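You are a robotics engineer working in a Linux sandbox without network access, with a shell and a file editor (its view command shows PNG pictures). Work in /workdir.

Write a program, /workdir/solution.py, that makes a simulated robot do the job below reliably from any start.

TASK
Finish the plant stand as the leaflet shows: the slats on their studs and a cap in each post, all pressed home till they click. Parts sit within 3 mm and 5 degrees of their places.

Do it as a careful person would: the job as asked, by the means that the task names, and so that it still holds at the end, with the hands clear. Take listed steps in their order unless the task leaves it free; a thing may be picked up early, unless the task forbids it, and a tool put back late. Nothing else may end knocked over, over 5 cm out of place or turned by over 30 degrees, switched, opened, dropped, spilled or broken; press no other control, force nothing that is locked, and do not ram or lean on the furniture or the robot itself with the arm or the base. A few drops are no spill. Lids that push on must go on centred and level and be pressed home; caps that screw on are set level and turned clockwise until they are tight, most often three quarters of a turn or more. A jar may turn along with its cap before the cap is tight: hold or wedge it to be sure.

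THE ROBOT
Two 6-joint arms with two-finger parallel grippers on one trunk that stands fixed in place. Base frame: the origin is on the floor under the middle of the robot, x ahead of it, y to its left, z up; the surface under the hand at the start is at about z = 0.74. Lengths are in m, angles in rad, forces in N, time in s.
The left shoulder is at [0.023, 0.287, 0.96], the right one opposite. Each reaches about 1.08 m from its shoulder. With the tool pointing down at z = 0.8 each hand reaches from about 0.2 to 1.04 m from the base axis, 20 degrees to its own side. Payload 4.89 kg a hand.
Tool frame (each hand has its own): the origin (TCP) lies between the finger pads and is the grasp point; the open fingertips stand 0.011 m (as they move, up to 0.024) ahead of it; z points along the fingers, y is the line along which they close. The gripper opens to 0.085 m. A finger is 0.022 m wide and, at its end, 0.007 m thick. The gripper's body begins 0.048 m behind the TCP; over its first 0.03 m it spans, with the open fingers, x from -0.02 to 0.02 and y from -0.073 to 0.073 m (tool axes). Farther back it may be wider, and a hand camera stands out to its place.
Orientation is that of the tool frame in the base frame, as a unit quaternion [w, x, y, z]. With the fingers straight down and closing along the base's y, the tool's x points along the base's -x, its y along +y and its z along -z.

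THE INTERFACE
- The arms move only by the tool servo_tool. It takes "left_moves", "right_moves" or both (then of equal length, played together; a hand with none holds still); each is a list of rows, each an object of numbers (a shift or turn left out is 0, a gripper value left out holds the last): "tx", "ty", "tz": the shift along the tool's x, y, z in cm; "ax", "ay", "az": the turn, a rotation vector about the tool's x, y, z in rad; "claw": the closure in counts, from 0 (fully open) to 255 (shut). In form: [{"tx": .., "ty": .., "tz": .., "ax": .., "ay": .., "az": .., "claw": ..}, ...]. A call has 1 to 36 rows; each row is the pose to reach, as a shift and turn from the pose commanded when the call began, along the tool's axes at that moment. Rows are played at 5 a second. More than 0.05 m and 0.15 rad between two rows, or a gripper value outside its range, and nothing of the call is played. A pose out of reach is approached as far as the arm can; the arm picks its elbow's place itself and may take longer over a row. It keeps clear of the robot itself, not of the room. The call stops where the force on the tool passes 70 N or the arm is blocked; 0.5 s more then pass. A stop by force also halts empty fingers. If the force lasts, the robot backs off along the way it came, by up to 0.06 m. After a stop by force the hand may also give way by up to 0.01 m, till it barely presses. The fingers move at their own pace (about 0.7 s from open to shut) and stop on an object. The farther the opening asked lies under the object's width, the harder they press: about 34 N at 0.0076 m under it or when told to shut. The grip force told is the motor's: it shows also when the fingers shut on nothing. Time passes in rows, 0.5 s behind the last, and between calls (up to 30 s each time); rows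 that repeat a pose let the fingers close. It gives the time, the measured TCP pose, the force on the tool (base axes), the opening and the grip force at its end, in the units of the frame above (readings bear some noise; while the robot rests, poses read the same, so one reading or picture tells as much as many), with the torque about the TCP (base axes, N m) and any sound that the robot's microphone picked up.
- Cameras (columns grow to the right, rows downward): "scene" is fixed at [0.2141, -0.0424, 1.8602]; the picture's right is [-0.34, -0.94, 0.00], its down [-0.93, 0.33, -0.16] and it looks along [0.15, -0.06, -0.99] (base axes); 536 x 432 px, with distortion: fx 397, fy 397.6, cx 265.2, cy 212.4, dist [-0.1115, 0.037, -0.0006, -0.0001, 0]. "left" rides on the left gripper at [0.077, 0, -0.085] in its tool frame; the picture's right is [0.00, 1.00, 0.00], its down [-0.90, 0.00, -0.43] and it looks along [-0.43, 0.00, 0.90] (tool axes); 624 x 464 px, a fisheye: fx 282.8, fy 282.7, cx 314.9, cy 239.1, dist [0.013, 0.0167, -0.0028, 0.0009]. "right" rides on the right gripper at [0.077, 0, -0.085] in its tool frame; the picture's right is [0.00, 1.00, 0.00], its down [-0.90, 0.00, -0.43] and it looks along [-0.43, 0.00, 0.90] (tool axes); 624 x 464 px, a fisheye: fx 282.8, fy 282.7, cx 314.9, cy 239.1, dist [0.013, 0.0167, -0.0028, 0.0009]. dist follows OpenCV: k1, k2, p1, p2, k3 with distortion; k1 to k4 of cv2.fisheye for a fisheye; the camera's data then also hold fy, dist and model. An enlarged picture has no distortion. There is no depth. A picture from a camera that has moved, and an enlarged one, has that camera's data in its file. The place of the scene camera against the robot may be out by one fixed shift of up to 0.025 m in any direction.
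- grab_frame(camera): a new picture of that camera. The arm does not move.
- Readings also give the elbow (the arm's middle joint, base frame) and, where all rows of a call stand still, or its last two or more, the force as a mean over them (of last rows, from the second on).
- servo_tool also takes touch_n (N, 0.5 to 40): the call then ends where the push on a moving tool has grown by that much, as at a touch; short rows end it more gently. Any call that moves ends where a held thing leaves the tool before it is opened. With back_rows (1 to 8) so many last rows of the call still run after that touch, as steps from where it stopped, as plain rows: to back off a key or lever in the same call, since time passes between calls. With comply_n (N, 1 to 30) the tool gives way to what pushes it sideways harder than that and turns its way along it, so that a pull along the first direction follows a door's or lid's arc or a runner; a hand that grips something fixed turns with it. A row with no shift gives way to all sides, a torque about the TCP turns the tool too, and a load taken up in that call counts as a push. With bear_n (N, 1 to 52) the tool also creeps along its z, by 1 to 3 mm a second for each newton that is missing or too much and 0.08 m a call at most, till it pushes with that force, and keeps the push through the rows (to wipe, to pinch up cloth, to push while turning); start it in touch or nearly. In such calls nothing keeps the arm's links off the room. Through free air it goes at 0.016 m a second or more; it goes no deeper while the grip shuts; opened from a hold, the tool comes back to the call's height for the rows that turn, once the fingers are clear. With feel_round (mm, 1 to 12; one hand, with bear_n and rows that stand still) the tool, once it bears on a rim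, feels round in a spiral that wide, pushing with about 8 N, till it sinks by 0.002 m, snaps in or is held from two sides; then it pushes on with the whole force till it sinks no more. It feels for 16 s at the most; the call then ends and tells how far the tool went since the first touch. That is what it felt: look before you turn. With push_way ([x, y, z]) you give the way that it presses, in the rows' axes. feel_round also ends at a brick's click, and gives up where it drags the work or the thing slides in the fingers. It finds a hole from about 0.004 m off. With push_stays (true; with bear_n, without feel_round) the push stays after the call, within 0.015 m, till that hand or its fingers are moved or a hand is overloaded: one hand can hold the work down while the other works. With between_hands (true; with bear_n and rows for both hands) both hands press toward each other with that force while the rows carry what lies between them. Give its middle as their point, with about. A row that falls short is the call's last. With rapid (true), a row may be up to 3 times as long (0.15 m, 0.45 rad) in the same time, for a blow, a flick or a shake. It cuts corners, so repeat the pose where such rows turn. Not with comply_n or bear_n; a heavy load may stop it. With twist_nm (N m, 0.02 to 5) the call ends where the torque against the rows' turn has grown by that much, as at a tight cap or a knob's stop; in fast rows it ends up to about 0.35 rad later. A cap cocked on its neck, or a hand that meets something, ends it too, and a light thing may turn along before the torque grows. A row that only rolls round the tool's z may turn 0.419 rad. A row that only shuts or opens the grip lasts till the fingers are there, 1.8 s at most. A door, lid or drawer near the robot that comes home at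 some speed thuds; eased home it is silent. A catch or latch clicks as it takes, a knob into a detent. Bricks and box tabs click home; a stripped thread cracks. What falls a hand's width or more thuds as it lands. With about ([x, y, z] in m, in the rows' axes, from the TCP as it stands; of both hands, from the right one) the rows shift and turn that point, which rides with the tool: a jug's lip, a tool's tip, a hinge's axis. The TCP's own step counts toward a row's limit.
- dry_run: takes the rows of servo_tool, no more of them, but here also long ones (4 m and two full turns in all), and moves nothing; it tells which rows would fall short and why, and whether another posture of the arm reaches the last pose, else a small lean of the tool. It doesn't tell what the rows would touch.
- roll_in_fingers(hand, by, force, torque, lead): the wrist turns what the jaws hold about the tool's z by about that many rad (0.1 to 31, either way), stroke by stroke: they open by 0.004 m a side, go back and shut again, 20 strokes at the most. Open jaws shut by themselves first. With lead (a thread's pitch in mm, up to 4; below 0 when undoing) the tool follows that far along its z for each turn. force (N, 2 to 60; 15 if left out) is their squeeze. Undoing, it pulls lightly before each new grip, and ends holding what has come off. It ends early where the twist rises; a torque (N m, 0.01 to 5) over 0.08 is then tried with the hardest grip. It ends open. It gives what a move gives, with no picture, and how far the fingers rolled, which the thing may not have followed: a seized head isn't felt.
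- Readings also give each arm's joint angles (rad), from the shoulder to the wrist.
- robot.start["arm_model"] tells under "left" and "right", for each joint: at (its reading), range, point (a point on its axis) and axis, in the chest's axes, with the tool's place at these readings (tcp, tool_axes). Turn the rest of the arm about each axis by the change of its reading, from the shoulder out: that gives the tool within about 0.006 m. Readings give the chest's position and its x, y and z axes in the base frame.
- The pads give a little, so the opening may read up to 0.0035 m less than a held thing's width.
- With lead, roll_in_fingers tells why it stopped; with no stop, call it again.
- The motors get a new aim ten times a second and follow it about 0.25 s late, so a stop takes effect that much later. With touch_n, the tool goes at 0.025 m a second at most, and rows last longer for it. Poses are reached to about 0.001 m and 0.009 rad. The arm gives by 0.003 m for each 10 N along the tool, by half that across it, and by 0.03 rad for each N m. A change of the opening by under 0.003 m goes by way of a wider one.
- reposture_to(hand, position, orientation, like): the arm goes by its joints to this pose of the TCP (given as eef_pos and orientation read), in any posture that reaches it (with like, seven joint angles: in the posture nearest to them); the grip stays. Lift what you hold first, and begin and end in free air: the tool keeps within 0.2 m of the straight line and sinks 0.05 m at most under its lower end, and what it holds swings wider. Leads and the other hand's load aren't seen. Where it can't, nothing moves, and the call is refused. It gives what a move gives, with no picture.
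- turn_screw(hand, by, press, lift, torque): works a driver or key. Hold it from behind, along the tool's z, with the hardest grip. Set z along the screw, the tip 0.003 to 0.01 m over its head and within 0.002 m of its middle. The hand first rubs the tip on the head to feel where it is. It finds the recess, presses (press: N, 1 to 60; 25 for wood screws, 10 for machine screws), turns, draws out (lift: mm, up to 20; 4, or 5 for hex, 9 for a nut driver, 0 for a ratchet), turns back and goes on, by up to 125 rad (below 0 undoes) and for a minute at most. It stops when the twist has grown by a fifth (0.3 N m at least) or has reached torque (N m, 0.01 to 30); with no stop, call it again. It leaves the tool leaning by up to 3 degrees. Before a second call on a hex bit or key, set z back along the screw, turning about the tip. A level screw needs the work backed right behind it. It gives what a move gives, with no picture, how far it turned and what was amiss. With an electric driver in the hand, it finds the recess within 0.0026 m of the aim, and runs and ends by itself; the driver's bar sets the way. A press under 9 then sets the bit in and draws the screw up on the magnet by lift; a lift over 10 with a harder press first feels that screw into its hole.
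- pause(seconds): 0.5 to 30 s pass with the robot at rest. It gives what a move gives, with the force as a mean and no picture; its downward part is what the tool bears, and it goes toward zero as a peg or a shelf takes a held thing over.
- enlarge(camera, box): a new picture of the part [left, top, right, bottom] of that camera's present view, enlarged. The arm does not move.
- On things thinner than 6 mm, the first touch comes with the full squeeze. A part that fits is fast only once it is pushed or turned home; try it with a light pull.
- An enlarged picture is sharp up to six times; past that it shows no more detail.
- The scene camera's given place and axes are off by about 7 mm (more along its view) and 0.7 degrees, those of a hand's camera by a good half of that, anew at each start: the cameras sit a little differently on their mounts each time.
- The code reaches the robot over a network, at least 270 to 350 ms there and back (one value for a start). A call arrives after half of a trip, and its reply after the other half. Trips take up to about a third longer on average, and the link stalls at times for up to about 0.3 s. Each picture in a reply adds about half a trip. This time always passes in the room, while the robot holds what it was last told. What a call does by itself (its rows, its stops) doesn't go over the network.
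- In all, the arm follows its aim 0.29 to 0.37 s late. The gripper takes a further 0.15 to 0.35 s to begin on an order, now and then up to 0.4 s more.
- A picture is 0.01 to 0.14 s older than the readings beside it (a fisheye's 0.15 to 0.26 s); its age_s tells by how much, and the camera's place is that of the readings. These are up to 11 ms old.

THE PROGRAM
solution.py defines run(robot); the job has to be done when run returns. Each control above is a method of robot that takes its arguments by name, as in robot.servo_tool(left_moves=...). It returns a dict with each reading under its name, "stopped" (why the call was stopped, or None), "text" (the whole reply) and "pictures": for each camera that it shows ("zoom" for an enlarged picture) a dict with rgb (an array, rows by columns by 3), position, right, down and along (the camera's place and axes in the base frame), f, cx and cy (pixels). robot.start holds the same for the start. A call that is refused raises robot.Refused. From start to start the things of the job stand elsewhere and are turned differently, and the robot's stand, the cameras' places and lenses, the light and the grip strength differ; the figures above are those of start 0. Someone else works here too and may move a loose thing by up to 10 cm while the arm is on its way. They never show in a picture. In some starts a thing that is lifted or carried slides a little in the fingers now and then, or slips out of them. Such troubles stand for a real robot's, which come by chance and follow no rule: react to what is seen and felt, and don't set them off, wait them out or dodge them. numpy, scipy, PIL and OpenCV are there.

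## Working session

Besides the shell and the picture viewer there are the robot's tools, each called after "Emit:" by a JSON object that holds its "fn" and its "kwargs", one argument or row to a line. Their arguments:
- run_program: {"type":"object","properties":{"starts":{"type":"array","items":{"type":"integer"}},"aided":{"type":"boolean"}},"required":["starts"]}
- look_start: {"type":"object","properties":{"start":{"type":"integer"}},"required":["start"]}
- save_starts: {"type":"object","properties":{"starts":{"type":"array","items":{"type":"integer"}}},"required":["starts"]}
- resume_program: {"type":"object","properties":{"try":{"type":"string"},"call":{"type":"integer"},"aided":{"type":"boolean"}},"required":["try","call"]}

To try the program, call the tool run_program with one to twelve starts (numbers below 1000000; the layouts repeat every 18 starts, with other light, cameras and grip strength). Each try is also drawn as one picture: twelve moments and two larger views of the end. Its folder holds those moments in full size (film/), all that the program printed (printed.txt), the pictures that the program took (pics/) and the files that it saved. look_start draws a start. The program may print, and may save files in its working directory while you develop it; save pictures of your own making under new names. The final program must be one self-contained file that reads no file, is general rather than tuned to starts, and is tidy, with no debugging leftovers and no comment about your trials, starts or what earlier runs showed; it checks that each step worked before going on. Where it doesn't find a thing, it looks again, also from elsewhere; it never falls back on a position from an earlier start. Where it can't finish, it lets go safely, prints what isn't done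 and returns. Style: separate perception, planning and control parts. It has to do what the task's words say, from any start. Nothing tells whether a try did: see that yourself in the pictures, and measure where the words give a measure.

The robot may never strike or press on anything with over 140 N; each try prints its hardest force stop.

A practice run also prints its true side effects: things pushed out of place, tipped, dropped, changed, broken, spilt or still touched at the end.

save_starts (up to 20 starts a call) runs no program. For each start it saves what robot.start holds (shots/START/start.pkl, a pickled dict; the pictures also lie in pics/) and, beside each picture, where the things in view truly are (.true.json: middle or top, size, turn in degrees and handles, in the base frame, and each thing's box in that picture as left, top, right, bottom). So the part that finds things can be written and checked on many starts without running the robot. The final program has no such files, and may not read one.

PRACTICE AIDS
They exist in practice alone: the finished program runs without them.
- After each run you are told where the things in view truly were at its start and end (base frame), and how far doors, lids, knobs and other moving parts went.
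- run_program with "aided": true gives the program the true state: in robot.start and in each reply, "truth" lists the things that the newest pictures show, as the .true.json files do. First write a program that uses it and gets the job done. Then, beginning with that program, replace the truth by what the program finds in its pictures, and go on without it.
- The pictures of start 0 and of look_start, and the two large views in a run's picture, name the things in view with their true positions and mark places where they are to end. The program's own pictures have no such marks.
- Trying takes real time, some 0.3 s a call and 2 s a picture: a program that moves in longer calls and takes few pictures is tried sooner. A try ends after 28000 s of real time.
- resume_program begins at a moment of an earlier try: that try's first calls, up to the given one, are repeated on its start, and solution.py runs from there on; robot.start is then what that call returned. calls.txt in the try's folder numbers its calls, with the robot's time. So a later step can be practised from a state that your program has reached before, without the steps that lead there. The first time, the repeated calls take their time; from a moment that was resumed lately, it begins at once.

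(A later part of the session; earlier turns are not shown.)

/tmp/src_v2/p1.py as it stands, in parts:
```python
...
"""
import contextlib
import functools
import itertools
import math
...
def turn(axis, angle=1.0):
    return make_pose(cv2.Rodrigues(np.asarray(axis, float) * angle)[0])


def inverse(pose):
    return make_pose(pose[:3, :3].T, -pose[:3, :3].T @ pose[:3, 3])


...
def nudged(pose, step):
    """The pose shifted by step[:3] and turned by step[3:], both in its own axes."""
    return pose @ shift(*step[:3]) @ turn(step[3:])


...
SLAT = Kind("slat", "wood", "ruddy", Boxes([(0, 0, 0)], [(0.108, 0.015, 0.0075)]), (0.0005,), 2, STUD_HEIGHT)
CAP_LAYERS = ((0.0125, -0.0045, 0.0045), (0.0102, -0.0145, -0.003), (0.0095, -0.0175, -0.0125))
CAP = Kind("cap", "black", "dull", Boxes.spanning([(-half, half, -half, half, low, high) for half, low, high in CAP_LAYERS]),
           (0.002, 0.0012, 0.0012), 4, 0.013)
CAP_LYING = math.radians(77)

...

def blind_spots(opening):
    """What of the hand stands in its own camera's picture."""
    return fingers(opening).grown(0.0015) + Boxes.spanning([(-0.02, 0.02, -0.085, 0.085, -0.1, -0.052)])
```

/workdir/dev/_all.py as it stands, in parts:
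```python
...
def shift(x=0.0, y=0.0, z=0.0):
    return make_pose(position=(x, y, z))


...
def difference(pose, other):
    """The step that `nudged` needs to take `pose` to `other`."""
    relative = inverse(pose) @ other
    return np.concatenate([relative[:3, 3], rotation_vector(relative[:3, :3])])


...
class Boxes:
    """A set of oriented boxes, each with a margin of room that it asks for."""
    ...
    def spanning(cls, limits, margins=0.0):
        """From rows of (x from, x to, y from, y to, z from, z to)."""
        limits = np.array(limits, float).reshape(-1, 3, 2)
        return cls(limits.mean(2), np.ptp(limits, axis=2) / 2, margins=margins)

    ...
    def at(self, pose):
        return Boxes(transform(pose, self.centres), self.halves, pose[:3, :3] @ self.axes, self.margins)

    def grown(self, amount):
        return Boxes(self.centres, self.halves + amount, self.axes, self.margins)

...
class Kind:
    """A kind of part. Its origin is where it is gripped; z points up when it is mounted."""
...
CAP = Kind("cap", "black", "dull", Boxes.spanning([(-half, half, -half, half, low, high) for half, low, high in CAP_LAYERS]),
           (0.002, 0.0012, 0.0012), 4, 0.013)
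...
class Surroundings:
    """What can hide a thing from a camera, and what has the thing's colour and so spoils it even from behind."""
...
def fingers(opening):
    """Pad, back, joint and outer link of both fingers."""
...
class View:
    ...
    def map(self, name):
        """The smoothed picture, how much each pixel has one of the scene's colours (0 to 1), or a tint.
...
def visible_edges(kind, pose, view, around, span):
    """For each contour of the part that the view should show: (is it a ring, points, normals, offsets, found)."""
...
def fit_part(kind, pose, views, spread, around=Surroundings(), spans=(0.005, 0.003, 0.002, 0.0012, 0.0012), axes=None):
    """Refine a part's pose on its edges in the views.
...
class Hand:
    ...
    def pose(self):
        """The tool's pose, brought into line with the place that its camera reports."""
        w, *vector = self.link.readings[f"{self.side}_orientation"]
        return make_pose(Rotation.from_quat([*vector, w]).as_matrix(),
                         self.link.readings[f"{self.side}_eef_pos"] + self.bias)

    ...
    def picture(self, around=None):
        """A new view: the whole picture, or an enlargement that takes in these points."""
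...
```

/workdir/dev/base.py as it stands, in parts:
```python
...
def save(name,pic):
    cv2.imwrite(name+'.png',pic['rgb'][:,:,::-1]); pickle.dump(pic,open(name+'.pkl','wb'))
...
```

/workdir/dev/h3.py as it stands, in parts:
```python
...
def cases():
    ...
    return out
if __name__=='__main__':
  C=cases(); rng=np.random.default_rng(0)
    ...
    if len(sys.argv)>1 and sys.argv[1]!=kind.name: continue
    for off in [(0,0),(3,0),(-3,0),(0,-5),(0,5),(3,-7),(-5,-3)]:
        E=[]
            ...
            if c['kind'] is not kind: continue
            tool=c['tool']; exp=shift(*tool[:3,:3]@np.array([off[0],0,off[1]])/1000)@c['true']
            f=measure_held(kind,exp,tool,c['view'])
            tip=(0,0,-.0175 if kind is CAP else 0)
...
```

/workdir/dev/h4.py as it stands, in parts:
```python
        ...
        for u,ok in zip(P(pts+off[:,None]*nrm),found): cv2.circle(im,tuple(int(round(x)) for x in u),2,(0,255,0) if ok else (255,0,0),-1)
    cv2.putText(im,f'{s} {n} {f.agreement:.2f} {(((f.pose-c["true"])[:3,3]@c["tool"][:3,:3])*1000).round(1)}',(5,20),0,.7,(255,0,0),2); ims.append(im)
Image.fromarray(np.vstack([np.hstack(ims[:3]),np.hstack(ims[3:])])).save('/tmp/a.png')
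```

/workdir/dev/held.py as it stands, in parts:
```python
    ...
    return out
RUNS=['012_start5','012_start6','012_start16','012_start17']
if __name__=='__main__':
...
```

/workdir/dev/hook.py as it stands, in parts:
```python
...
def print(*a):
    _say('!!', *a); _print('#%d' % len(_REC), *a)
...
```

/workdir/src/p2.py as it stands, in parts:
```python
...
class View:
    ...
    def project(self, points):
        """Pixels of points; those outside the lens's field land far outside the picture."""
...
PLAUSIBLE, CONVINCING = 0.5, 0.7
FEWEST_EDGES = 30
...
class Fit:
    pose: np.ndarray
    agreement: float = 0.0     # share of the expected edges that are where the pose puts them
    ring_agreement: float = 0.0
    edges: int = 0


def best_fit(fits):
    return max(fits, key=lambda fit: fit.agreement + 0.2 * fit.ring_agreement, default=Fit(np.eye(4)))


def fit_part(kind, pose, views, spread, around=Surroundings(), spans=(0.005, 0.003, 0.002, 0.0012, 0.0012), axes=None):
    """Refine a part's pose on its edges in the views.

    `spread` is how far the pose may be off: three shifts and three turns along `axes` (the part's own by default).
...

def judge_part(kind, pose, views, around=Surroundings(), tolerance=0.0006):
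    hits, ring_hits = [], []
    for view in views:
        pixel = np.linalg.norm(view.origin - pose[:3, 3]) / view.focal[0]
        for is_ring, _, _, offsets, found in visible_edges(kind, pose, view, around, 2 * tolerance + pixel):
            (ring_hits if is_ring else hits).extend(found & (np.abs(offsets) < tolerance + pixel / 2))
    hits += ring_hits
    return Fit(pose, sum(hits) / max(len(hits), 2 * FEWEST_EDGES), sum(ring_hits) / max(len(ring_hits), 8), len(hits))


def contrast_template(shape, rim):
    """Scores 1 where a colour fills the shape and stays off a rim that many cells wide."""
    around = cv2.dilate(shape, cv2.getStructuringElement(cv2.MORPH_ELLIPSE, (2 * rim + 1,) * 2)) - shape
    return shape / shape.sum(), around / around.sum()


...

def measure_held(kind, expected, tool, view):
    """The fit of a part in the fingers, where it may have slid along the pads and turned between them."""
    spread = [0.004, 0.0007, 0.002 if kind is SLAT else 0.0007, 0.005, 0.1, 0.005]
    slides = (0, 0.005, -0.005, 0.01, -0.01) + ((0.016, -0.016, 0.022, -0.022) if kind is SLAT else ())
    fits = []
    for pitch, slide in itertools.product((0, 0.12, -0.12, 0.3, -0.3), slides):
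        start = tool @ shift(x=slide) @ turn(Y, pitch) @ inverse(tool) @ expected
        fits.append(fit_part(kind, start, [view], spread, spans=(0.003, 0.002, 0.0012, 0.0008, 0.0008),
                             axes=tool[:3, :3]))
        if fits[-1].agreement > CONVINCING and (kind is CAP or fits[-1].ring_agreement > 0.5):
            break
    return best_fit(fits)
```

View /tmp/b.png

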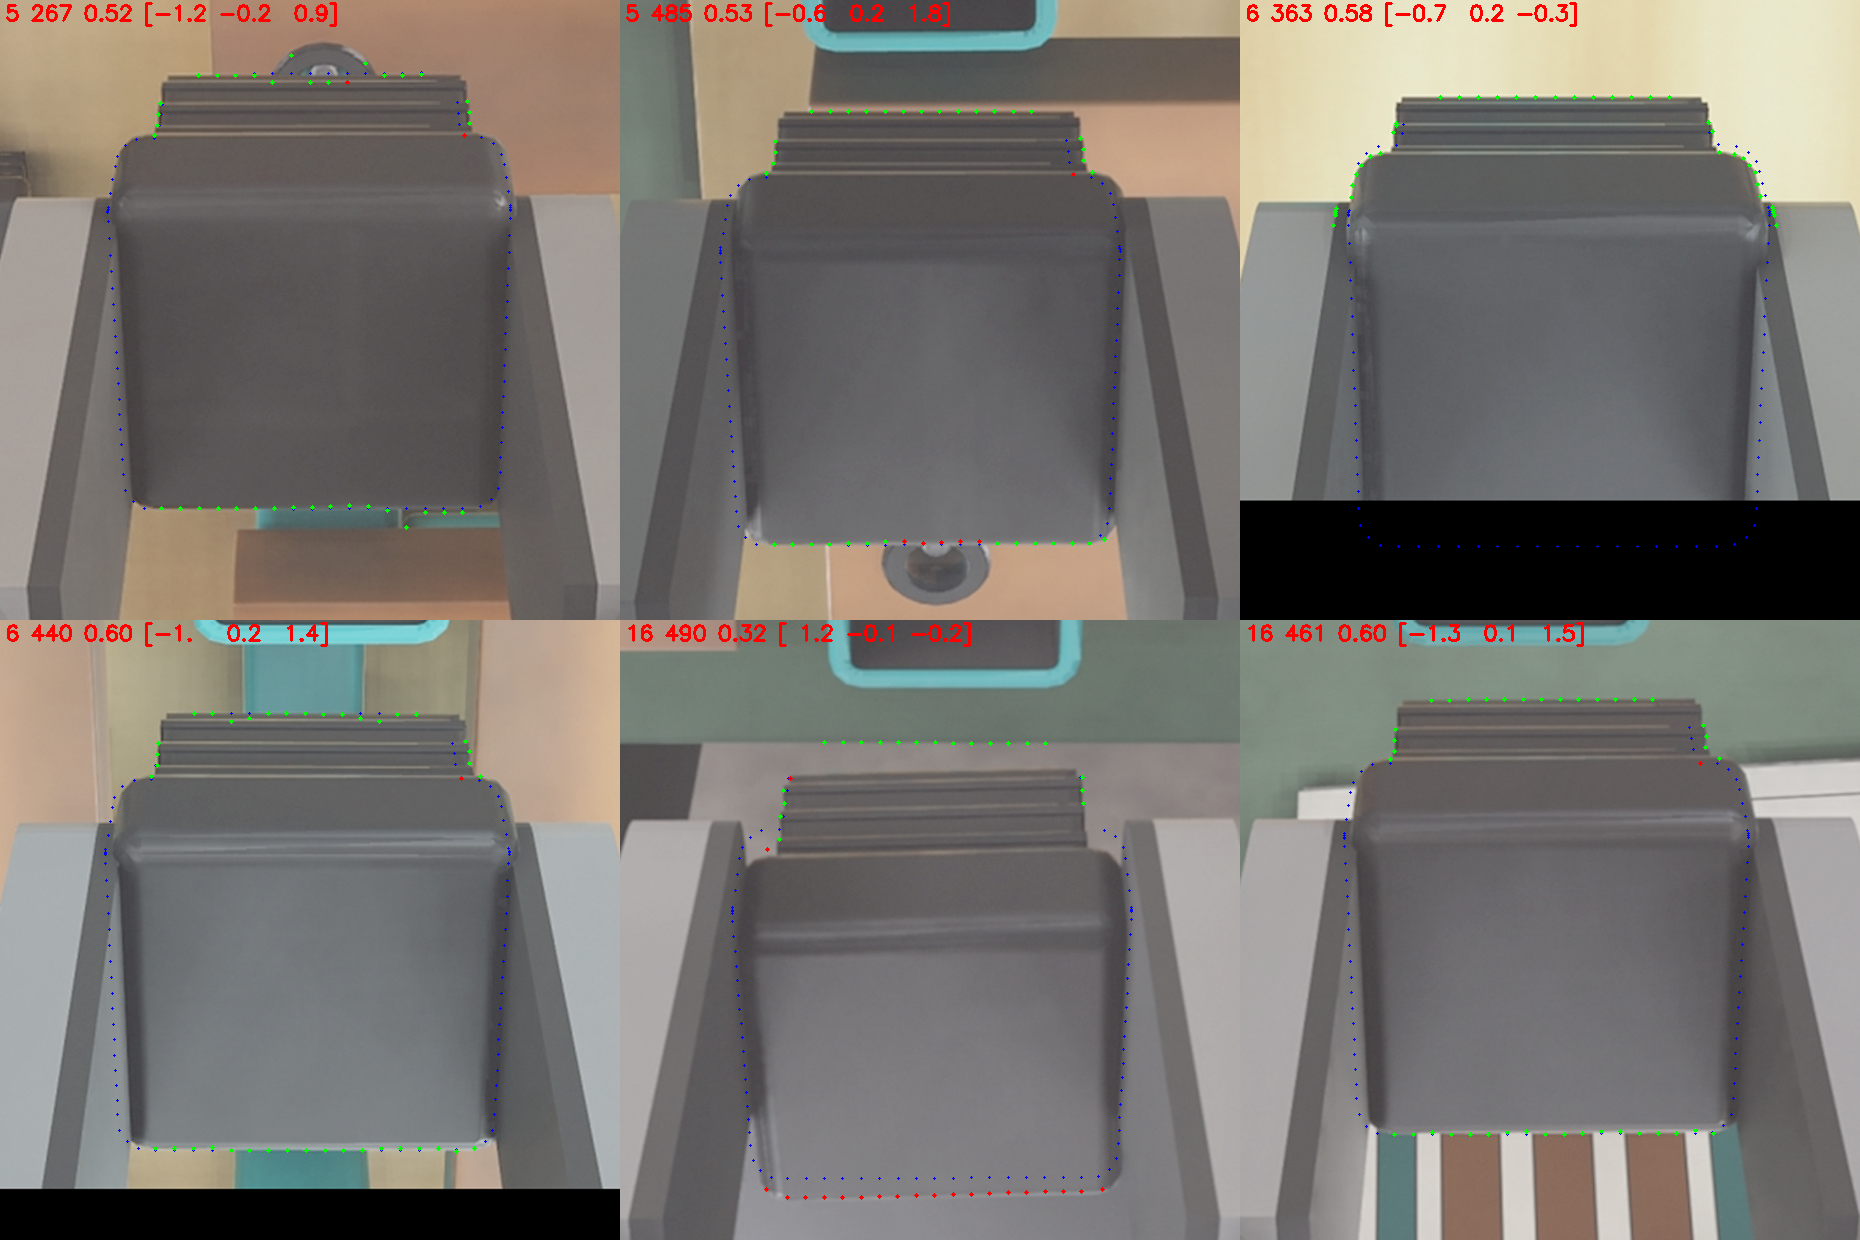

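```bash
cd /workdir; cat > dev/h5.py <<'EOF'
from h3 import *
import _all, copy
C=[c for c in cases() if c['kind'] is CAP and (c['run'],c['n'])!=('012_start16',490)]
def prep(c):
    v=copy.copy(c['view']); v.map('smooth'); v.blind=Boxes(); c['v2']=v
    c['ar']=Surroundings(alike=fingers(round(c['w'],4)).grown(.0004).at(c['tool']))
for c in C: prep(c)
def model(p):
    hh,r,rib,tip,low,rt=p
    L=((hh,-.0045,.0045),(rib,-.0145,-.003),(tip,low,-.0125))
    return Kind('cap','black','dull',Boxes.spanning([(-h,h,-h,h,a,b) for h,a,b in L]),(r,.0012,rt),4,.013)
def ev(p,show=False):
    K=model(p); E=[];res=[]
    for c in C:
        f=fit_part(K,c['true'],[c['v2']],[.004,.0007,.003,.005,.003,.01],c['ar'],spans=(.002,.0012,.0008,.0008),axes=c['tool'][:3,:3])
        E.append(np.r_[((f.pose-c['true'])[:3,3]@c['tool'][:3,:3])*1000,f.agreement,f.edges])
        for _,pts,nrm,off,found in visible_edges(K,f.pose,c['v2'],c['ar'],.0008): res+=list(np.minimum(np.abs(off[found])*1000,.4))
    E=np.array(E); print((np.array(p)*1000).round(2),'med',np.median(E,0).round(2),'sd',E[:,:3].std(0).round(2),'res %.3f'%np.mean(res))
    if show: print(E.round(2))
if __name__=='__main__':
  for p in [(12.5,2,10.2,9.5,-17.5,1.2),(12.5,2.5,10.2,9.5,-17.5,1.2),(12.5,3,10.2,9.5,-17.5,1.2),(12.5,2.5,10.3,9.5,-17.5,1.2),(12.5,2.5,10.1,9.5,-17.5,1.2),(12.5,3,10.3,9.2,-17.5,.3),(12.5,2.5,10.3,9.0,-17.5,.3),(12.3,2,10.2,9.5,-17.5,1.2)]:
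    ev(np.array(p)/1000)
  ev(np.array((12.5,2.5,10.2,9.5,-17.5,1.2))/1000,True)
EOF
python3 dev/h5.py
```

```text
[ 12.5   2.   10.2   9.5 -17.5   1.2] med [-0.76  0.04  0.65  0.68 45.5 ] sd [0.63 0.27 0.93] res 0.130
[ 12.5   2.5  10.2   9.5 -17.5   1.2] med [-0.6   0.07  0.53  0.6  42.  ] sd [0.67 0.26 0.8 ] res 0.132
[ 12.5   3.   10.2   9.5 -17.5   1.2] med [-0.39 -0.   -0.06  0.55 41.  ] sd [0.63 0.23 0.74] res 0.135
[ 12.5   2.5  10.3   9.5 -17.5   1.2] med [-0.52 -0.    0.27  0.63 43.  ] sd [0.66 0.31 0.84] res 0.124
[ 12.5   2.5  10.1   9.5 -17.5   1.2] med [-0.58  0.07  0.34  0.6  42.  ] sd [0.65 0.24 0.76] res 0.134
[ 12.5   3.   10.3   9.2 -17.5   0.3] med [-0.4  -0.05 -0.02  0.57 43.5 ] sd [0.68 0.31 0.72] res 0.133
[ 12.5   2.5  10.3   9.  -17.5   0.3] med [-0.28  0.02  0.14  0.68 44.5 ] sd [0.62 0.34 0.74] res 0.117
[ 12.3   2.   10.2   9.5 -17.5   1.2] med [-0.51  0.05  0.15  0.62 46.  ] sd [0.72 0.3  0.88] res 0.140
[ 12.5   2.5  10.2   9.5 -17.5   1.2] med [-0.6   0.07  0.53  0.6  42.  ] sd [0.67 0.26 0.8 ] res 0.132
[[-1.16  0.1   0.8   0.72 45.  ]
 [-1.14 -0.3   0.68  0.6  43.  ]
 [-2.09  0.02  1.78  0.6  47.  ]
 [-1.44 -0.1   1.12  0.6  46.  ]
 [-0.3   0.24  1.27  0.55 47.  ]
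 [-0.84  0.26  1.57  0.6  44.  ]
 [ 0.74  0.23 -0.74  0.52 31.  ]
 [-0.62  0.06 -0.44  0.35 21.  ]
 [-0.39  0.07 -0.38  0.33 21.  ]
 [-0.15  0.56 -0.69  0.38 24.  ]
 [-0.23 -0.66  0.58  0.35 28.  ]
 [-0.7   0.27  0.87  0.65 44.  ]
 [-0.17  0.05 -0.25  0.3  22.  ]
 [ 0.26 -0.35 -0.04  0.38 27.  ]
 [-0.59  0.03 -0.57  0.68 42.  ]
 [ 0.13 -0.11 -0.66  0.7  42.  ]
 [-0.07  0.14  1.31  0.63 38.  ]
 [-1.35  0.11  0.49  0.72 43.  ]
 [-0.95  0.18  0.78  0.62 42.  ]
 [-1.44 -0.16 -0.09  0.7  45.  ]]
```

```bash
cd /workdir; cat > dev/h6.py <<'EOF'
from h5 import *
import h5
def model2(p):
    hh,r,rib,rlow,rr,tip,low,rt=p
    L=((hh,-.0045,.0045),(rib,rlow,-.003),(tip,low,-.0125))
    return Kind('cap','black','dull',Boxes.spanning([(-h,h,-h,h,a,b) for h,a,b in L]),(r,rr,rt),4,.013)
h5.model=model2
for p in [(12.5,2.5,10.3,-14.5,1.2,9.0,-17.5,.3),(12.5,2.5,10.3,-14.5,.3,9.0,-17.5,.3),(12.5,2.5,10.3,-13.5,.3,9.0,-17.5,.3),(12.5,2.5,10.3,-15.2,1.2,9.0,-17.5,.3),(12.5,2.5,10.4,-14.5,1.2,9.0,-17.5,.3),(12.5,2.2,10.3,-14.5,1.2,8.8,-17.5,.3),(12.5,2,10.3,-14.5,1.2,8.8,-17.5,.3),(12.5,2.5,10.3,-14.5,1.2,8.8,-17.5,.3),(12.5,2.5,10.3,-14.5,1.2,9.2,-17.5,.3),(12.5,2.5,10.3,-14.5,1.2,9.2,-17.5,.8)]:
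    ev(np.array(p)/1000)
EOF
python3 dev/h6.py
```

```text
[ 12.5   2.5  10.3 -14.5   1.2   9.  -17.5   0.3] med [-0.28  0.02  0.14  0.68 44.5 ] sd [0.62 0.34 0.74] res 0.117
[ 12.5   2.5  10.3 -14.5   0.3   9.  -17.5   0.3] med [-0.17  0.05  0.02  0.77 50.  ] sd [0.47 0.39 0.71] res 0.116
[ 12.5   2.5  10.3 -13.5   0.3   9.  -17.5   0.3] med [-0.29  0.05  0.01  0.74 50.  ] sd [0.58 0.38 0.73] res 0.125
[ 12.5   2.5  10.3 -15.2   1.2   9.  -17.5   0.3] med [-0.21  0.01  0.16  0.69 45.  ] sd [0.58 0.33 0.8 ] res 0.122
[ 12.5   2.5  10.4 -14.5   1.2   9.  -17.5   0.3] med [-0.38  0.05  0.12  0.68 44.  ] sd [0.55 0.38 0.75] res 0.109
[ 12.5   2.2  10.3 -14.5   1.2   8.8 -17.5   0.3] med [-0.33  0.04  0.13  0.75 47.  ] sd [0.5  0.36 0.7 ] res 0.109
[ 12.5   2.   10.3 -14.5   1.2   8.8 -17.5   0.3] med [-0.6   0.06  0.53  0.75 48.  ] sd [0.52 0.36 0.82] res 0.108
[ 12.5   2.5  10.3 -14.5   1.2   8.8 -17.5   0.3] med [-0.05  0.03 -0.42  0.72 46.  ] sd [0.53 0.36 0.69] res 0.119
[ 12.5   2.5  10.3 -14.5   1.2   9.2 -17.5   0.3] med [-0.55  0.01  0.46  0.63 45.5 ] sd [0.76 0.32 0.93] res 0.128
[ 12.5   2.5  10.3 -14.5   1.2   9.2 -17.5   0.8] med [-0.34  0.02  0.12  0.68 44.5 ] sd [0.6  0.33 0.76] res 0.116
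```

```bash
cd /workdir; python3 - <<'EOF'
s=open('src/p1.py').read()
s=s.replace('''CAP_LAYERS = ((0.0125, -0.0045, 0.0045), (0.0102, -0.0145, -0.003), (0.0095, -0.0175, -0.0125))
CAP = Kind("cap", "black", "dull", Boxes.spanning([(-half, half, -half, half, low, high) for half, low, high in CAP_LAYERS]),
           (0.002, 0.0012, 0.0012), 4, 0.013)
''','''CAP_LAYERS = ((0.0125, -0.0045, 0.0045), (0.0103, -0.0145, -0.003), (0.0088, -0.0175, -0.0125))
CAP_SHAPE = Boxes.spanning([(-half, half, -half, half, low, high) for half, low, high in CAP_LAYERS])
CAP = Kind("cap", "black", "dull", CAP_SHAPE, (0.0022, 0.0003, 0.0003), 4, 0.013)
''')
s=s.replace('''def blind_spots(opening):
    """What of the hand stands in its own camera's picture."""
    return fingers(opening).grown(0.0015) + Boxes.spanning([(-0.02, 0.02, -0.085, 0.085, -0.1, -0.052)])''','''def blind_spots(opening, leeway=0.0015):
    """What of the hand stands in its own camera's picture."""
    return fingers(opening).grown(leeway) + Boxes.spanning([(-0.02, 0.02, -0.085, 0.085, -0.1, -0.052)])''')
s=s.replace("import contextlib\n","import contextlib\nimport copy\n")
open('src/p1.py','w').write(s)
s=open('src/p2.py').read()
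old=s[s.index('def measure_held'):]
new='''def measure_held(kind, expected, tool, view, width):
    """The fit of a part in the fingers: as deep in them as expected, unless it has clearly slid or turned."""
    view, around = copy.copy(view), Surroundings(alike=blind_spots(width, 0.0004).at(tool))
    view.blind = Boxes()

    def fitted(step, depth, pitch):
        spread = [0.004, 0.0007, depth, 0.005, pitch, 0.01]
        return fit_part(kind, nudged(tool, step) @ inverse(tool) @ expected, [view], spread, around,
                        (0.003, 0.002, 0.0012, 0.0008, 0.0008), axes=tool[:3, :3])

    kept, fits = fitted(np.zeros(6), 0.0007, 0.01), []
    slides = [(0, 0), (5, 0), (-5, 0), (0, 7), (0, -7), (10, 0), (-10, 0), (-6, 7), (6, -7)]
    slides += [(16, 0), (-16, 0), (22, 0), (-22, 0)] if kind is SLAT else []
    for pitch in 0, 0.12, -0.12, 0.3, -0.3:
        if best_fit(fits).agreement < CONVINCING:
            fits += [fitted(np.array([x / 1000, 0, z / 1000, 0, pitch, 0]), 0.006, 0.02) for x, z in slides]
    moved = best_fit(fits)
    deeper = abs((moved.pose - expected)[:3, 3] @ tool[:3, 2]) > 0.0025
    return moved if moved.merit > kept.merit + (0 if deeper else 0.1) else kept
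'''
s=s.replace(old,new)
s=s.replace('''    edges: int = 0


def best_fit(fits):
    return max(fits, key=lambda fit: fit.agreement + 0.2 * fit.ring_agreement, default=Fit(np.eye(4)))''','''    edges: int = 0
    stray: float = 1.0         # how far off those edges are on average, as a share of what is tolerated

    @property
    def merit(self):
        return self.agreement * (1 - 0.5 * self.stray) + 0.2 * self.ring_agreement


def best_fit(fits):
    return max(fits, key=lambda fit: fit.merit, default=Fit(np.eye(4)))''')
old=s[s.index('def judge_part'):s.index('def contrast_template')]
new='''def judge_part(kind, pose, views, around=Surroundings(), tolerance=0.0006):
    strays, on_ring = [], []
    for view in views:
        pixel = np.linalg.norm(view.origin - pose[:3, 3]) / view.focal[0]
        for is_ring, _, _, offsets, found in visible_edges(kind, pose, view, around, 2 * tolerance + pixel):
            strays.extend(np.where(found, np.abs(offsets) / (tolerance + pixel / 2), 1))
            on_ring += [is_ring] * len(found)
    strays, on_ring = np.array(strays), np.array(on_ring, bool)
    hits = strays < 1
    return Fit(pose, hits.sum() / max(len(hits), 2 * FEWEST_EDGES), hits[on_ring].sum() / max(on_ring.sum(), 8),
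               len(hits), strays[hits].sum() / max(hits.sum(), 1))


'''
s=s.replace(old,new)
open('src/p2.py','w').write(s)
s=open('dev/h3.py').read()
s=s.replace("f=measure_held(kind,exp,tool,c['view'])","f=measure_held(kind,exp,tool,c['view'],c['w'])")
s=s.replace("[(0,0),(3,0),(-3,0),(0,-5),(0,5),(3,-7),(-5,-3)]","[(0,0,0),(3,0,0),(0,-5,0),(0,5,0),(3,-7,0),(-5,-3,0),(0,0,.1)]").replace("@c['true']\n            f=","@tool@turn(Y,off[2])@inverse(tool)@c['true']\n            f=")
open('dev/h3.py','w').write(s)
EOF
(time python3 dev/h3.py cap > /tmp/o1 ) 2>&1 | grep real & (time timeout 560 python3 dev/h3.py slat >/tmp/o2) 2>&1 | grep real; wait; cat /tmp/o1 /tmp/o2
```

```text
real	0m55.601s
real	1m8.596s
cap (0, 0, 0) med [-0.22  0.01  0.08 -0.05  0.82 51.  ] p90 [0.82 0.67 0.41 0.11] max [1.3 1.  1.3 6.9] minag 0.45
cap (3, 0, 0) med [-0.26  0.01  0.06 -0.07  0.82 51.  ] p90 [1.01 0.68 0.39 0.19] max [3.  0.7 4.3 6.9] minag 0.45
cap (0, -5, 0) med [-0.4   0.03  0.29 -0.17  0.82 52.  ] p90 [2.53 0.64 2.78 6.82] max [3.4 0.8 4.9 7. ] minag 0.43
cap (0, 5, 0) med [-0.5   0.04  0.6  -0.1   0.82 52.  ] p90 [2.38 0.65 4.79 0.28] max [8.9 1.  6.5 6.9] minag 0.45
cap (3, -7, 0) med [-0.36  0.02  0.22 -0.19  0.82 52.  ] p90 [1.35 0.66 4.36 6.75] max [3.  0.7 6.1 6.9] minag 0.45
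cap (-5, -3, 0) med [-0.53  0.    0.17 -0.13  0.82 52.  ] p90 [2.57 0.63 2.95 0.31] max [9.2 0.8 6.7 6.9] minag 0.42
cap (0, 0, 0.1) med [ 0.57  0.04 -0.28  5.7   0.72 53.  ] p90 [ 1.61  0.68  2.09 11.4 ] max [ 5.5  1.   6.  12.5] minag 0.47
slat (0, 0, 0) med [  0.1   -0.05   0.25   0.03   0.81 117.  ] p90 [0.88 0.81 0.77 0.36] max [2.2 1.2 1.  0.5] minag 0.59
slat (3, 0, 0) med [  0.14  -0.04   0.25  -0.03   0.81 118.  ] p90 [0.76 0.83 0.78 0.38] max [1.7 1.2 1.1 0.5] minag 0.58
slat (0, -5, 0) med [  0.2   -0.04   0.6   -0.14   0.83 119.  ] p90 [1.73 0.82 1.19 0.63] max [3.6 1.2 1.7 0.9] minag 0.59
slat (0, 5, 0) med [  0.21  -0.04   0.76  -0.16   0.82 119.  ] p90 [1.45 0.85 1.37 0.66] max [4.3 1.2 2.2 1. ] minag 0.59
slat (3, -7, 0) med [  0.21  -0.04   0.61  -0.1    0.82 119.  ] p90 [2.08 0.84 1.25 0.54] max [2.4 1.2 1.6 1. ] minag 0.59
slat (-5, -3, 0) med [  0.15  -0.05   0.56  -0.08   0.82 119.  ] p90 [1.48 0.82 1.4  0.57] max [4.5 1.2 2.6 1. ] minag 0.60
slat (0, 0, 0.1) med [ -0.33  -0.     0.04   0.8    0.78 118.  ] p90 [3.35 0.75 1.53 2.27] max [6.7 1.2 4.3 3.8] minag 0.60
```

```bash
cd /workdir; python3 dev/h3.py cap v | cut -c1-110 | awk 'NR<=70'; cat > dev/h7.py <<'EOF'
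from h3 import *
import copy
C=[c for c in cases() if c['kind'] is SLAT]
pick=[('5',70),('6',142),('17',166),('17',333),('17',196),('6',201)]
ims=[]
for s,n in pick:
    c=[c for c in C if c['run']=='012_start'+s and c['n']==n][0]; v=c['view']
    f=measure_held(SLAT,c['true'],c['tool'],v,c['w']); im=(255*(v.rgb/255.)**.7).astype(np.uint8)
    v=copy.copy(v); v.blind=Boxes()
    for _,pts,nrm,off,found in visible_edges(SLAT,f.pose,v,Surroundings(alike=blind_spots(c['w'],.0004).at(c['tool'])),.0016):
        for u,ok,o in zip(v.project(pts+(off*found)[:,None]*nrm),found,off): cv2.circle(im,tuple(int(round(x)) for x in u),1,((0,255,0) if abs(o)<.0008 else (255,255,0)) if ok else (255,0,0),-1)
    cv2.putText(im,f'{s} {n} {f.agreement:.2f} {(((f.pose-c["true"])[:3,3]@c["tool"][:3,:3])*1000).round(1)}',(5,20),0,.7,(255,0,0),2); ims.append(im)
Image.fromarray(np.vstack([np.hstack(ims[:3]),np.hstack(ims[3:])])).save('/tmp/a.png')
EOF
python3 dev/h7.py
```

```text
cap (0, 0, 0) med [-0.22  0.01  0.08 -0.05  0.82 51.  ] p90 [0.82 0.67 0.41 0.11] max [1.3 1.  1.3 6.9] minag 
   012_start6 409 [-2.95 -0.72  4.31 -6.9   0.62 48.  ]
cap (3, 0, 0) med [-0.26  0.01  0.06 -0.07  0.82 51.  ] p90 [1.01 0.68 0.39 0.19] max [3.  0.7 4.3 6.9] minag 
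   012_start6 363 [-3.38 -0.   -2.78  0.06  0.48 40.  ]
   012_start6 372 [ 2.53 -0.03 -4.93  0.01  0.43 28.  ]
   012_start6 409 [-3.16 -0.76  4.69 -6.95  0.62 48.  ]
cap (0, -5, 0) med [-0.4   0.03  0.29 -0.17  0.82 52.  ] p90 [2.53 0.64 2.78 6.82] max [3.4 0.8 4.9 7. ] minag
   012_start6 363 [-3.49  0.1   4.93  0.01  0.45 30.  ]
   012_start6 372 [-8.92  0.    6.49  0.11  0.5  44.  ]
   012_start6 409 [-2.38 -1.04  4.79 -0.02  0.62 48.  ]
cap (0, 5, 0) med [-0.5   0.04  0.6  -0.1   0.82 52.  ] p90 [2.38 0.65 4.79 0.28] max [8.9 1.  6.5 6.9] minag 
   012_start6 363 [-1.31 -0.   -6.1   0.04  0.45 39.  ]
   012_start6 372 [-1.16 -0.   -5.9   0.11  0.48 39.  ]
   012_start6 409 [-2.98 -0.71  4.36 -6.88  0.6  48.  ]
cap (3, -7, 0) med [-0.36  0.02  0.22 -0.19  0.82 52.  ] p90 [1.35 0.66 4.36 6.75] max [3.  0.7 6.1 6.9] minag
   012_start6 363 [-9.2   0.    6.52  0.06  0.5  45.  ]
   012_start6 372 [-9.05  0.    6.71  0.13  0.5  44.  ]
   012_start6 381 [-2.57 -0.11 -2.95  0.04  0.42 42.  ]
   012_start6 409 [-1.39 -0.84  2.95 -0.12  0.58 40.  ]
   012_start16 490 [ 2.11 -0.15 -0.08  6.89  0.46 61.  ]
cap (-5, -3, 0) med [-0.53  0.    0.17 -0.13  0.82 52.  ] p90 [2.57 0.63 2.95 0.31] max [9.2 0.8 6.7 6.9] mina
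   012_start6 284 [-1.93  0.36  5.95 12.01  0.76 72.  ]
   012_start16 371 [ 5.52  0.18 -1.47 12.5   0.73 50.  ]
   012_start16 490 [ -0.57  -0.17  -4.24 -11.4    0.5   64.  ]
cap (0, 0, 0.1) med [ 0.57  0.04 -0.28  5.7   0.72 53.  ] p90 [ 1.61  0.68  2.09 11.4 ] max [ 5.5  1.   6.  12
```

View /tmp/a.png

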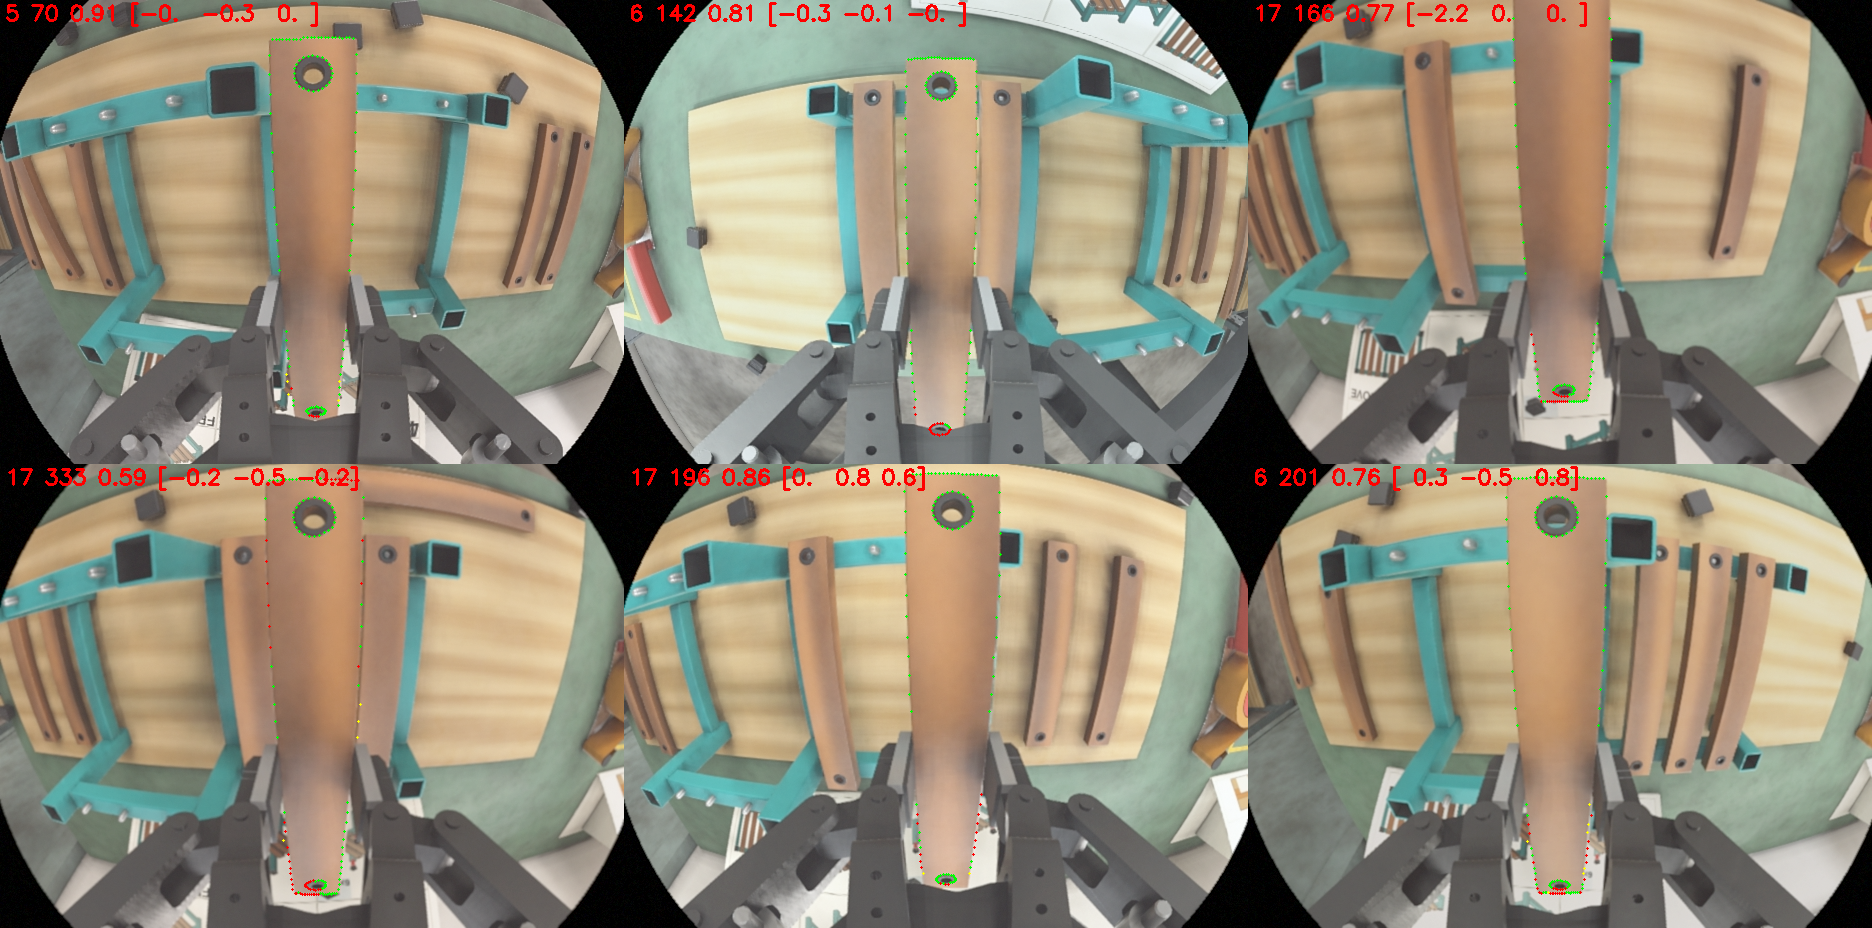

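```bash
cd /workdir; python3 - <<'EOF'
s=open('src/p2.py').read()
old=s[s.index('def measure_held'):]
new='''def measure_held(kind, expected, tool, view, width):
    """The fit of a part in the fingers: as deep in them as expected, unless it has clearly slid or turned."""
    view, around = copy.copy(view), Surroundings(alike=blind_spots(width, 0.0004).at(tool))
    view.blind = Boxes()

    def fitted(along, deeper, pitch, freedom):
        start = tool @ shift(along / 1000, 0, deeper / 1000) @ turn(Y, pitch) @ inverse(tool) @ expected
        spread = [0.004, 0.0007, 0.0007 * freedom, 0.005, 0.008 * (freedom if kind is SLAT else 1), 0.01]
        return fit_part(kind, start, [view], spread, around, (0.003, 0.002, 0.0012, 0.0008, 0.0008), tool[:3, :3])

    slides = [(0, 0), (5, 0), (-5, 0), (0, 7), (0, -7), (10, 0), (-10, 0), (-6, 7), (6, -7)]
    kept, moved = fitted(0, 0, 0, 1), best_fit(fitted(*slide, 0, 8) for slide in slides)
    if kind is SLAT and moved.merit < 0.75:
        starts = itertools.product((0, 8, -8, 16, -16, 24, -24), (0,), (0, 0.1, -0.1, 0.25, -0.25))
        moved = best_fit([moved] + [fitted(*start, 8) for start in starts])
    change = difference(tool, moved.pose @ inverse(expected) @ tool)
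    return moved if moved.merit > kept.merit + (0.02 if abs(change[2]) > 0.0025 or abs(change[4]) > 0.03 else 0.1) else kept
'''
s=s.replace(old,new)
open('src/p2.py','w').write(s)
EOF
(time python3 dev/h3.py cap > /tmp/o1 ) 2>&1 | grep real & (time timeout 560 python3 dev/h3.py slat v >/tmp/o2) 2>&1 | grep real; wait; cat /tmp/o1; grep -v '^  ' /tmp/o2; awk '/^slat/{n++} n>=1' /tmp/o2 | head -60
```

```text
real	0m32.700s
real	0m55.730s
cap (0, 0, 0) med [-0.22  0.01  0.07 -0.03  0.8  51.  ] p90 [0.82 0.67 0.32 0.07] max [1.2 1.  0.4 0.1] minag 0.35
cap (3, 0, 0) med [-0.18  0.01 -0.04 -0.04  0.82 51.  ] p90 [1.01 0.68 0.39 0.07] max [3.5 1.  3.7 0.1] minag 0.35
cap (0, -5, 0) med [-0.28  0.01  0.11 -0.03  0.82 52.  ] p90 [1.05 0.63 2.94 0.05] max [3.3 1.  4.9 0.1] minag 0.40
cap (0, 5, 0) med [-0.45  0.04  0.41 -0.02  0.82 52.  ] p90 [2.39 0.64 4.78 0.05] max [8.9 1.  6.4 0.1] minag 0.33
cap (3, -7, 0) med [-0.33  0.02  0.26 -0.03  0.8  52.  ] p90 [1.27 0.67 3.71 0.06] max [3.5 1.  6.2 0.1] minag 0.35
cap (-5, -3, 0) med [-0.41  0.01  0.38 -0.02  0.82 52.  ] p90 [1.49 0.64 2.93 0.06] max [3.3 0.9 3.  0.1] minag 0.36
cap (0, 0, 0.1) med [ 0.58 -0.02 -0.24  5.71  0.7  53.  ] p90 [1.56 0.65 2.64 5.72] max [1.7 1.  4.6 5.8] minag 0.42
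slat (0, 0, 0) med [  0.09  -0.04   0.26   0.01   0.81 117.  ] p90 [0.86 0.8  0.8  0.3 ] max [2.1 1.2 1.1 0.5] minag 0.59
slat (3, 0, 0) med [  0.12  -0.04   0.26  -0.03   0.81 118.  ] p90 [0.75 0.82 0.82 0.31] max [1.8 1.2 1.1 0.5] minag 0.58
slat (0, -5, 0) med [  0.2   -0.04   0.61  -0.17   0.82 119.  ] p90 [1.83 0.81 1.27 0.64] max [3.2 1.2 1.7 1.2] minag 0.60
slat (0, 5, 0) med [  0.26  -0.04   0.71  -0.15   0.82 119.  ] p90 [1.64 0.8  1.26 0.67] max [2.2 1.2 2.6 1.1] minag 0.60
slat (3, -7, 0) med [  0.21  -0.07   0.58  -0.16   0.82 119.  ] p90 [1.31 0.82 1.22 0.61] max [3.2 1.2 1.7 1.1] minag 0.61
slat (-5, -3, 0) med [  0.18  -0.08   0.57  -0.13   0.82 119.  ] p90 [1.84 0.8  1.18 0.65] max [3.8 1.2 1.7 1.1] minag 0.61
slat (0, 0, 0.1) med [  0.14  -0.04   0.62  -0.1    0.82 119.  ] p90 [2.09 0.82 1.32 0.81] max [4.  1.2 3.4 1.2] minag 0.60
slat (0, 0, 0) med [  0.09  -0.04   0.26   0.01   0.81 117.  ] p90 [0.86 0.8  0.8  0.3 ] max [2.1 1.2 1.1 0.5] minag 0.59
slat (3, 0, 0) med [  0.12  -0.04   0.26  -0.03   0.81 118.  ] p90 [0.75 0.82 0.82 0.31] max [1.8 1.2 1.1 0.5] minag 0.58
   012_start17 121 [-2.01 -0.79 -0.    0.53  0.83 94.  ]
   012_start17 130 [-2.86 -0.34  1.22  0.43  0.85 97.  ]
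   012_start17 139 [-1.95 -0.56  0.87  0.28  0.85 94.  ]
   012_start17 148 [-3.21 -0.66  0.81  0.65  0.79 96.  ]
   012_start17 166 [-2.45  0.03  0.17  0.04  0.76 95.  ]
slat (0, -5, 0) med [  0.2   -0.04   0.61  -0.17   0.82 119.  ] p90 [1.83 0.81 1.27 0.64] max [3.2 1.2 1.7 1.2] minag 0.60
   012_start5 178 [  0.54  -1.24   2.63  -0.9    0.92 148.  ]
   012_start17 121 [-1.91 -0.78  0.03  0.49  0.82 94.  ]
   012_start17 139 [-2.03 -0.56  0.95  0.27  0.85 95.  ]
   012_start17 148 [-1.97 -0.63  0.46  0.4   0.79 94.  ]
   012_start17 166 [-2.21  0.04  0.04  0.03  0.77 95.  ]
slat (0, 5, 0) med [  0.26  -0.04   0.71  -0.15   0.82 119.  ] p90 [1.64 0.8  1.26 0.67] max [2.2 1.2 2.6 1.1] minag 0.60
   012_start17 121 [-2.21 -0.79  0.03  0.57  0.8  95.  ]
   012_start17 139 [-2.09 -0.54  0.96  0.29  0.84 94.  ]
   012_start17 157 [-2.17 -0.5   0.58  0.7   0.78 94.  ]
   012_start17 166 [-3.19  0.02  0.41  0.17  0.77 94.  ]
slat (3, -7, 0) med [  0.21  -0.07   0.58  -0.16   0.82 119.  ] p90 [1.31 0.82 1.22 0.61] max [3.2 1.2 1.7 1.1] minag 0.61
   012_start17 121 [-2.76 -0.8   0.13  0.73  0.84 97.  ]
   012_start17 130 [-2.66 -0.33  1.08  0.44  0.84 97.  ]
   012_start17 139 [-2.67 -0.56  1.17  0.39  0.85 96.  ]
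   012_start17 148 [-2.02 -0.64  0.47  0.42  0.8  95.  ]
   012_start17 166 [-3.81  0.01  0.57  0.31  0.76 93.  ]
slat (-5, -3, 0) med [  0.18  -0.08   0.57  -0.13   0.82 119.  ] p90 [1.84 0.8  1.18 0.65] max [3.8 1.2 1.7 1.1] minag 0.61
   012_start6 109 [ -0.17   0.52   3.42   1.16   0.76 139.  ]
   012_start17 121 [-4.02 -0.82  0.3   1.07  0.84 96.  ]
   012_start17 130 [-2.41 -0.33  0.94  0.44  0.83 95.  ]
   012_start17 139 [-2.24 -0.54  0.92  0.38  0.83 95.  ]
   012_start17 148 [-1.87 -0.63  0.25  0.5   0.8  95.  ]
   012_start17 157 [-2.52 -0.49  0.55  0.84  0.8  94.  ]
   012_start17 166 [-3.6   0.01  0.43  0.31  0.73 93.  ]
slat (0, 0, 0.1) med [  0.14  -0.04   0.62  -0.1    0.82 119.  ] p90 [2.09 0.82 1.32 0.81] max [4.  1.2 3.4 1.2] minag 0.60
```

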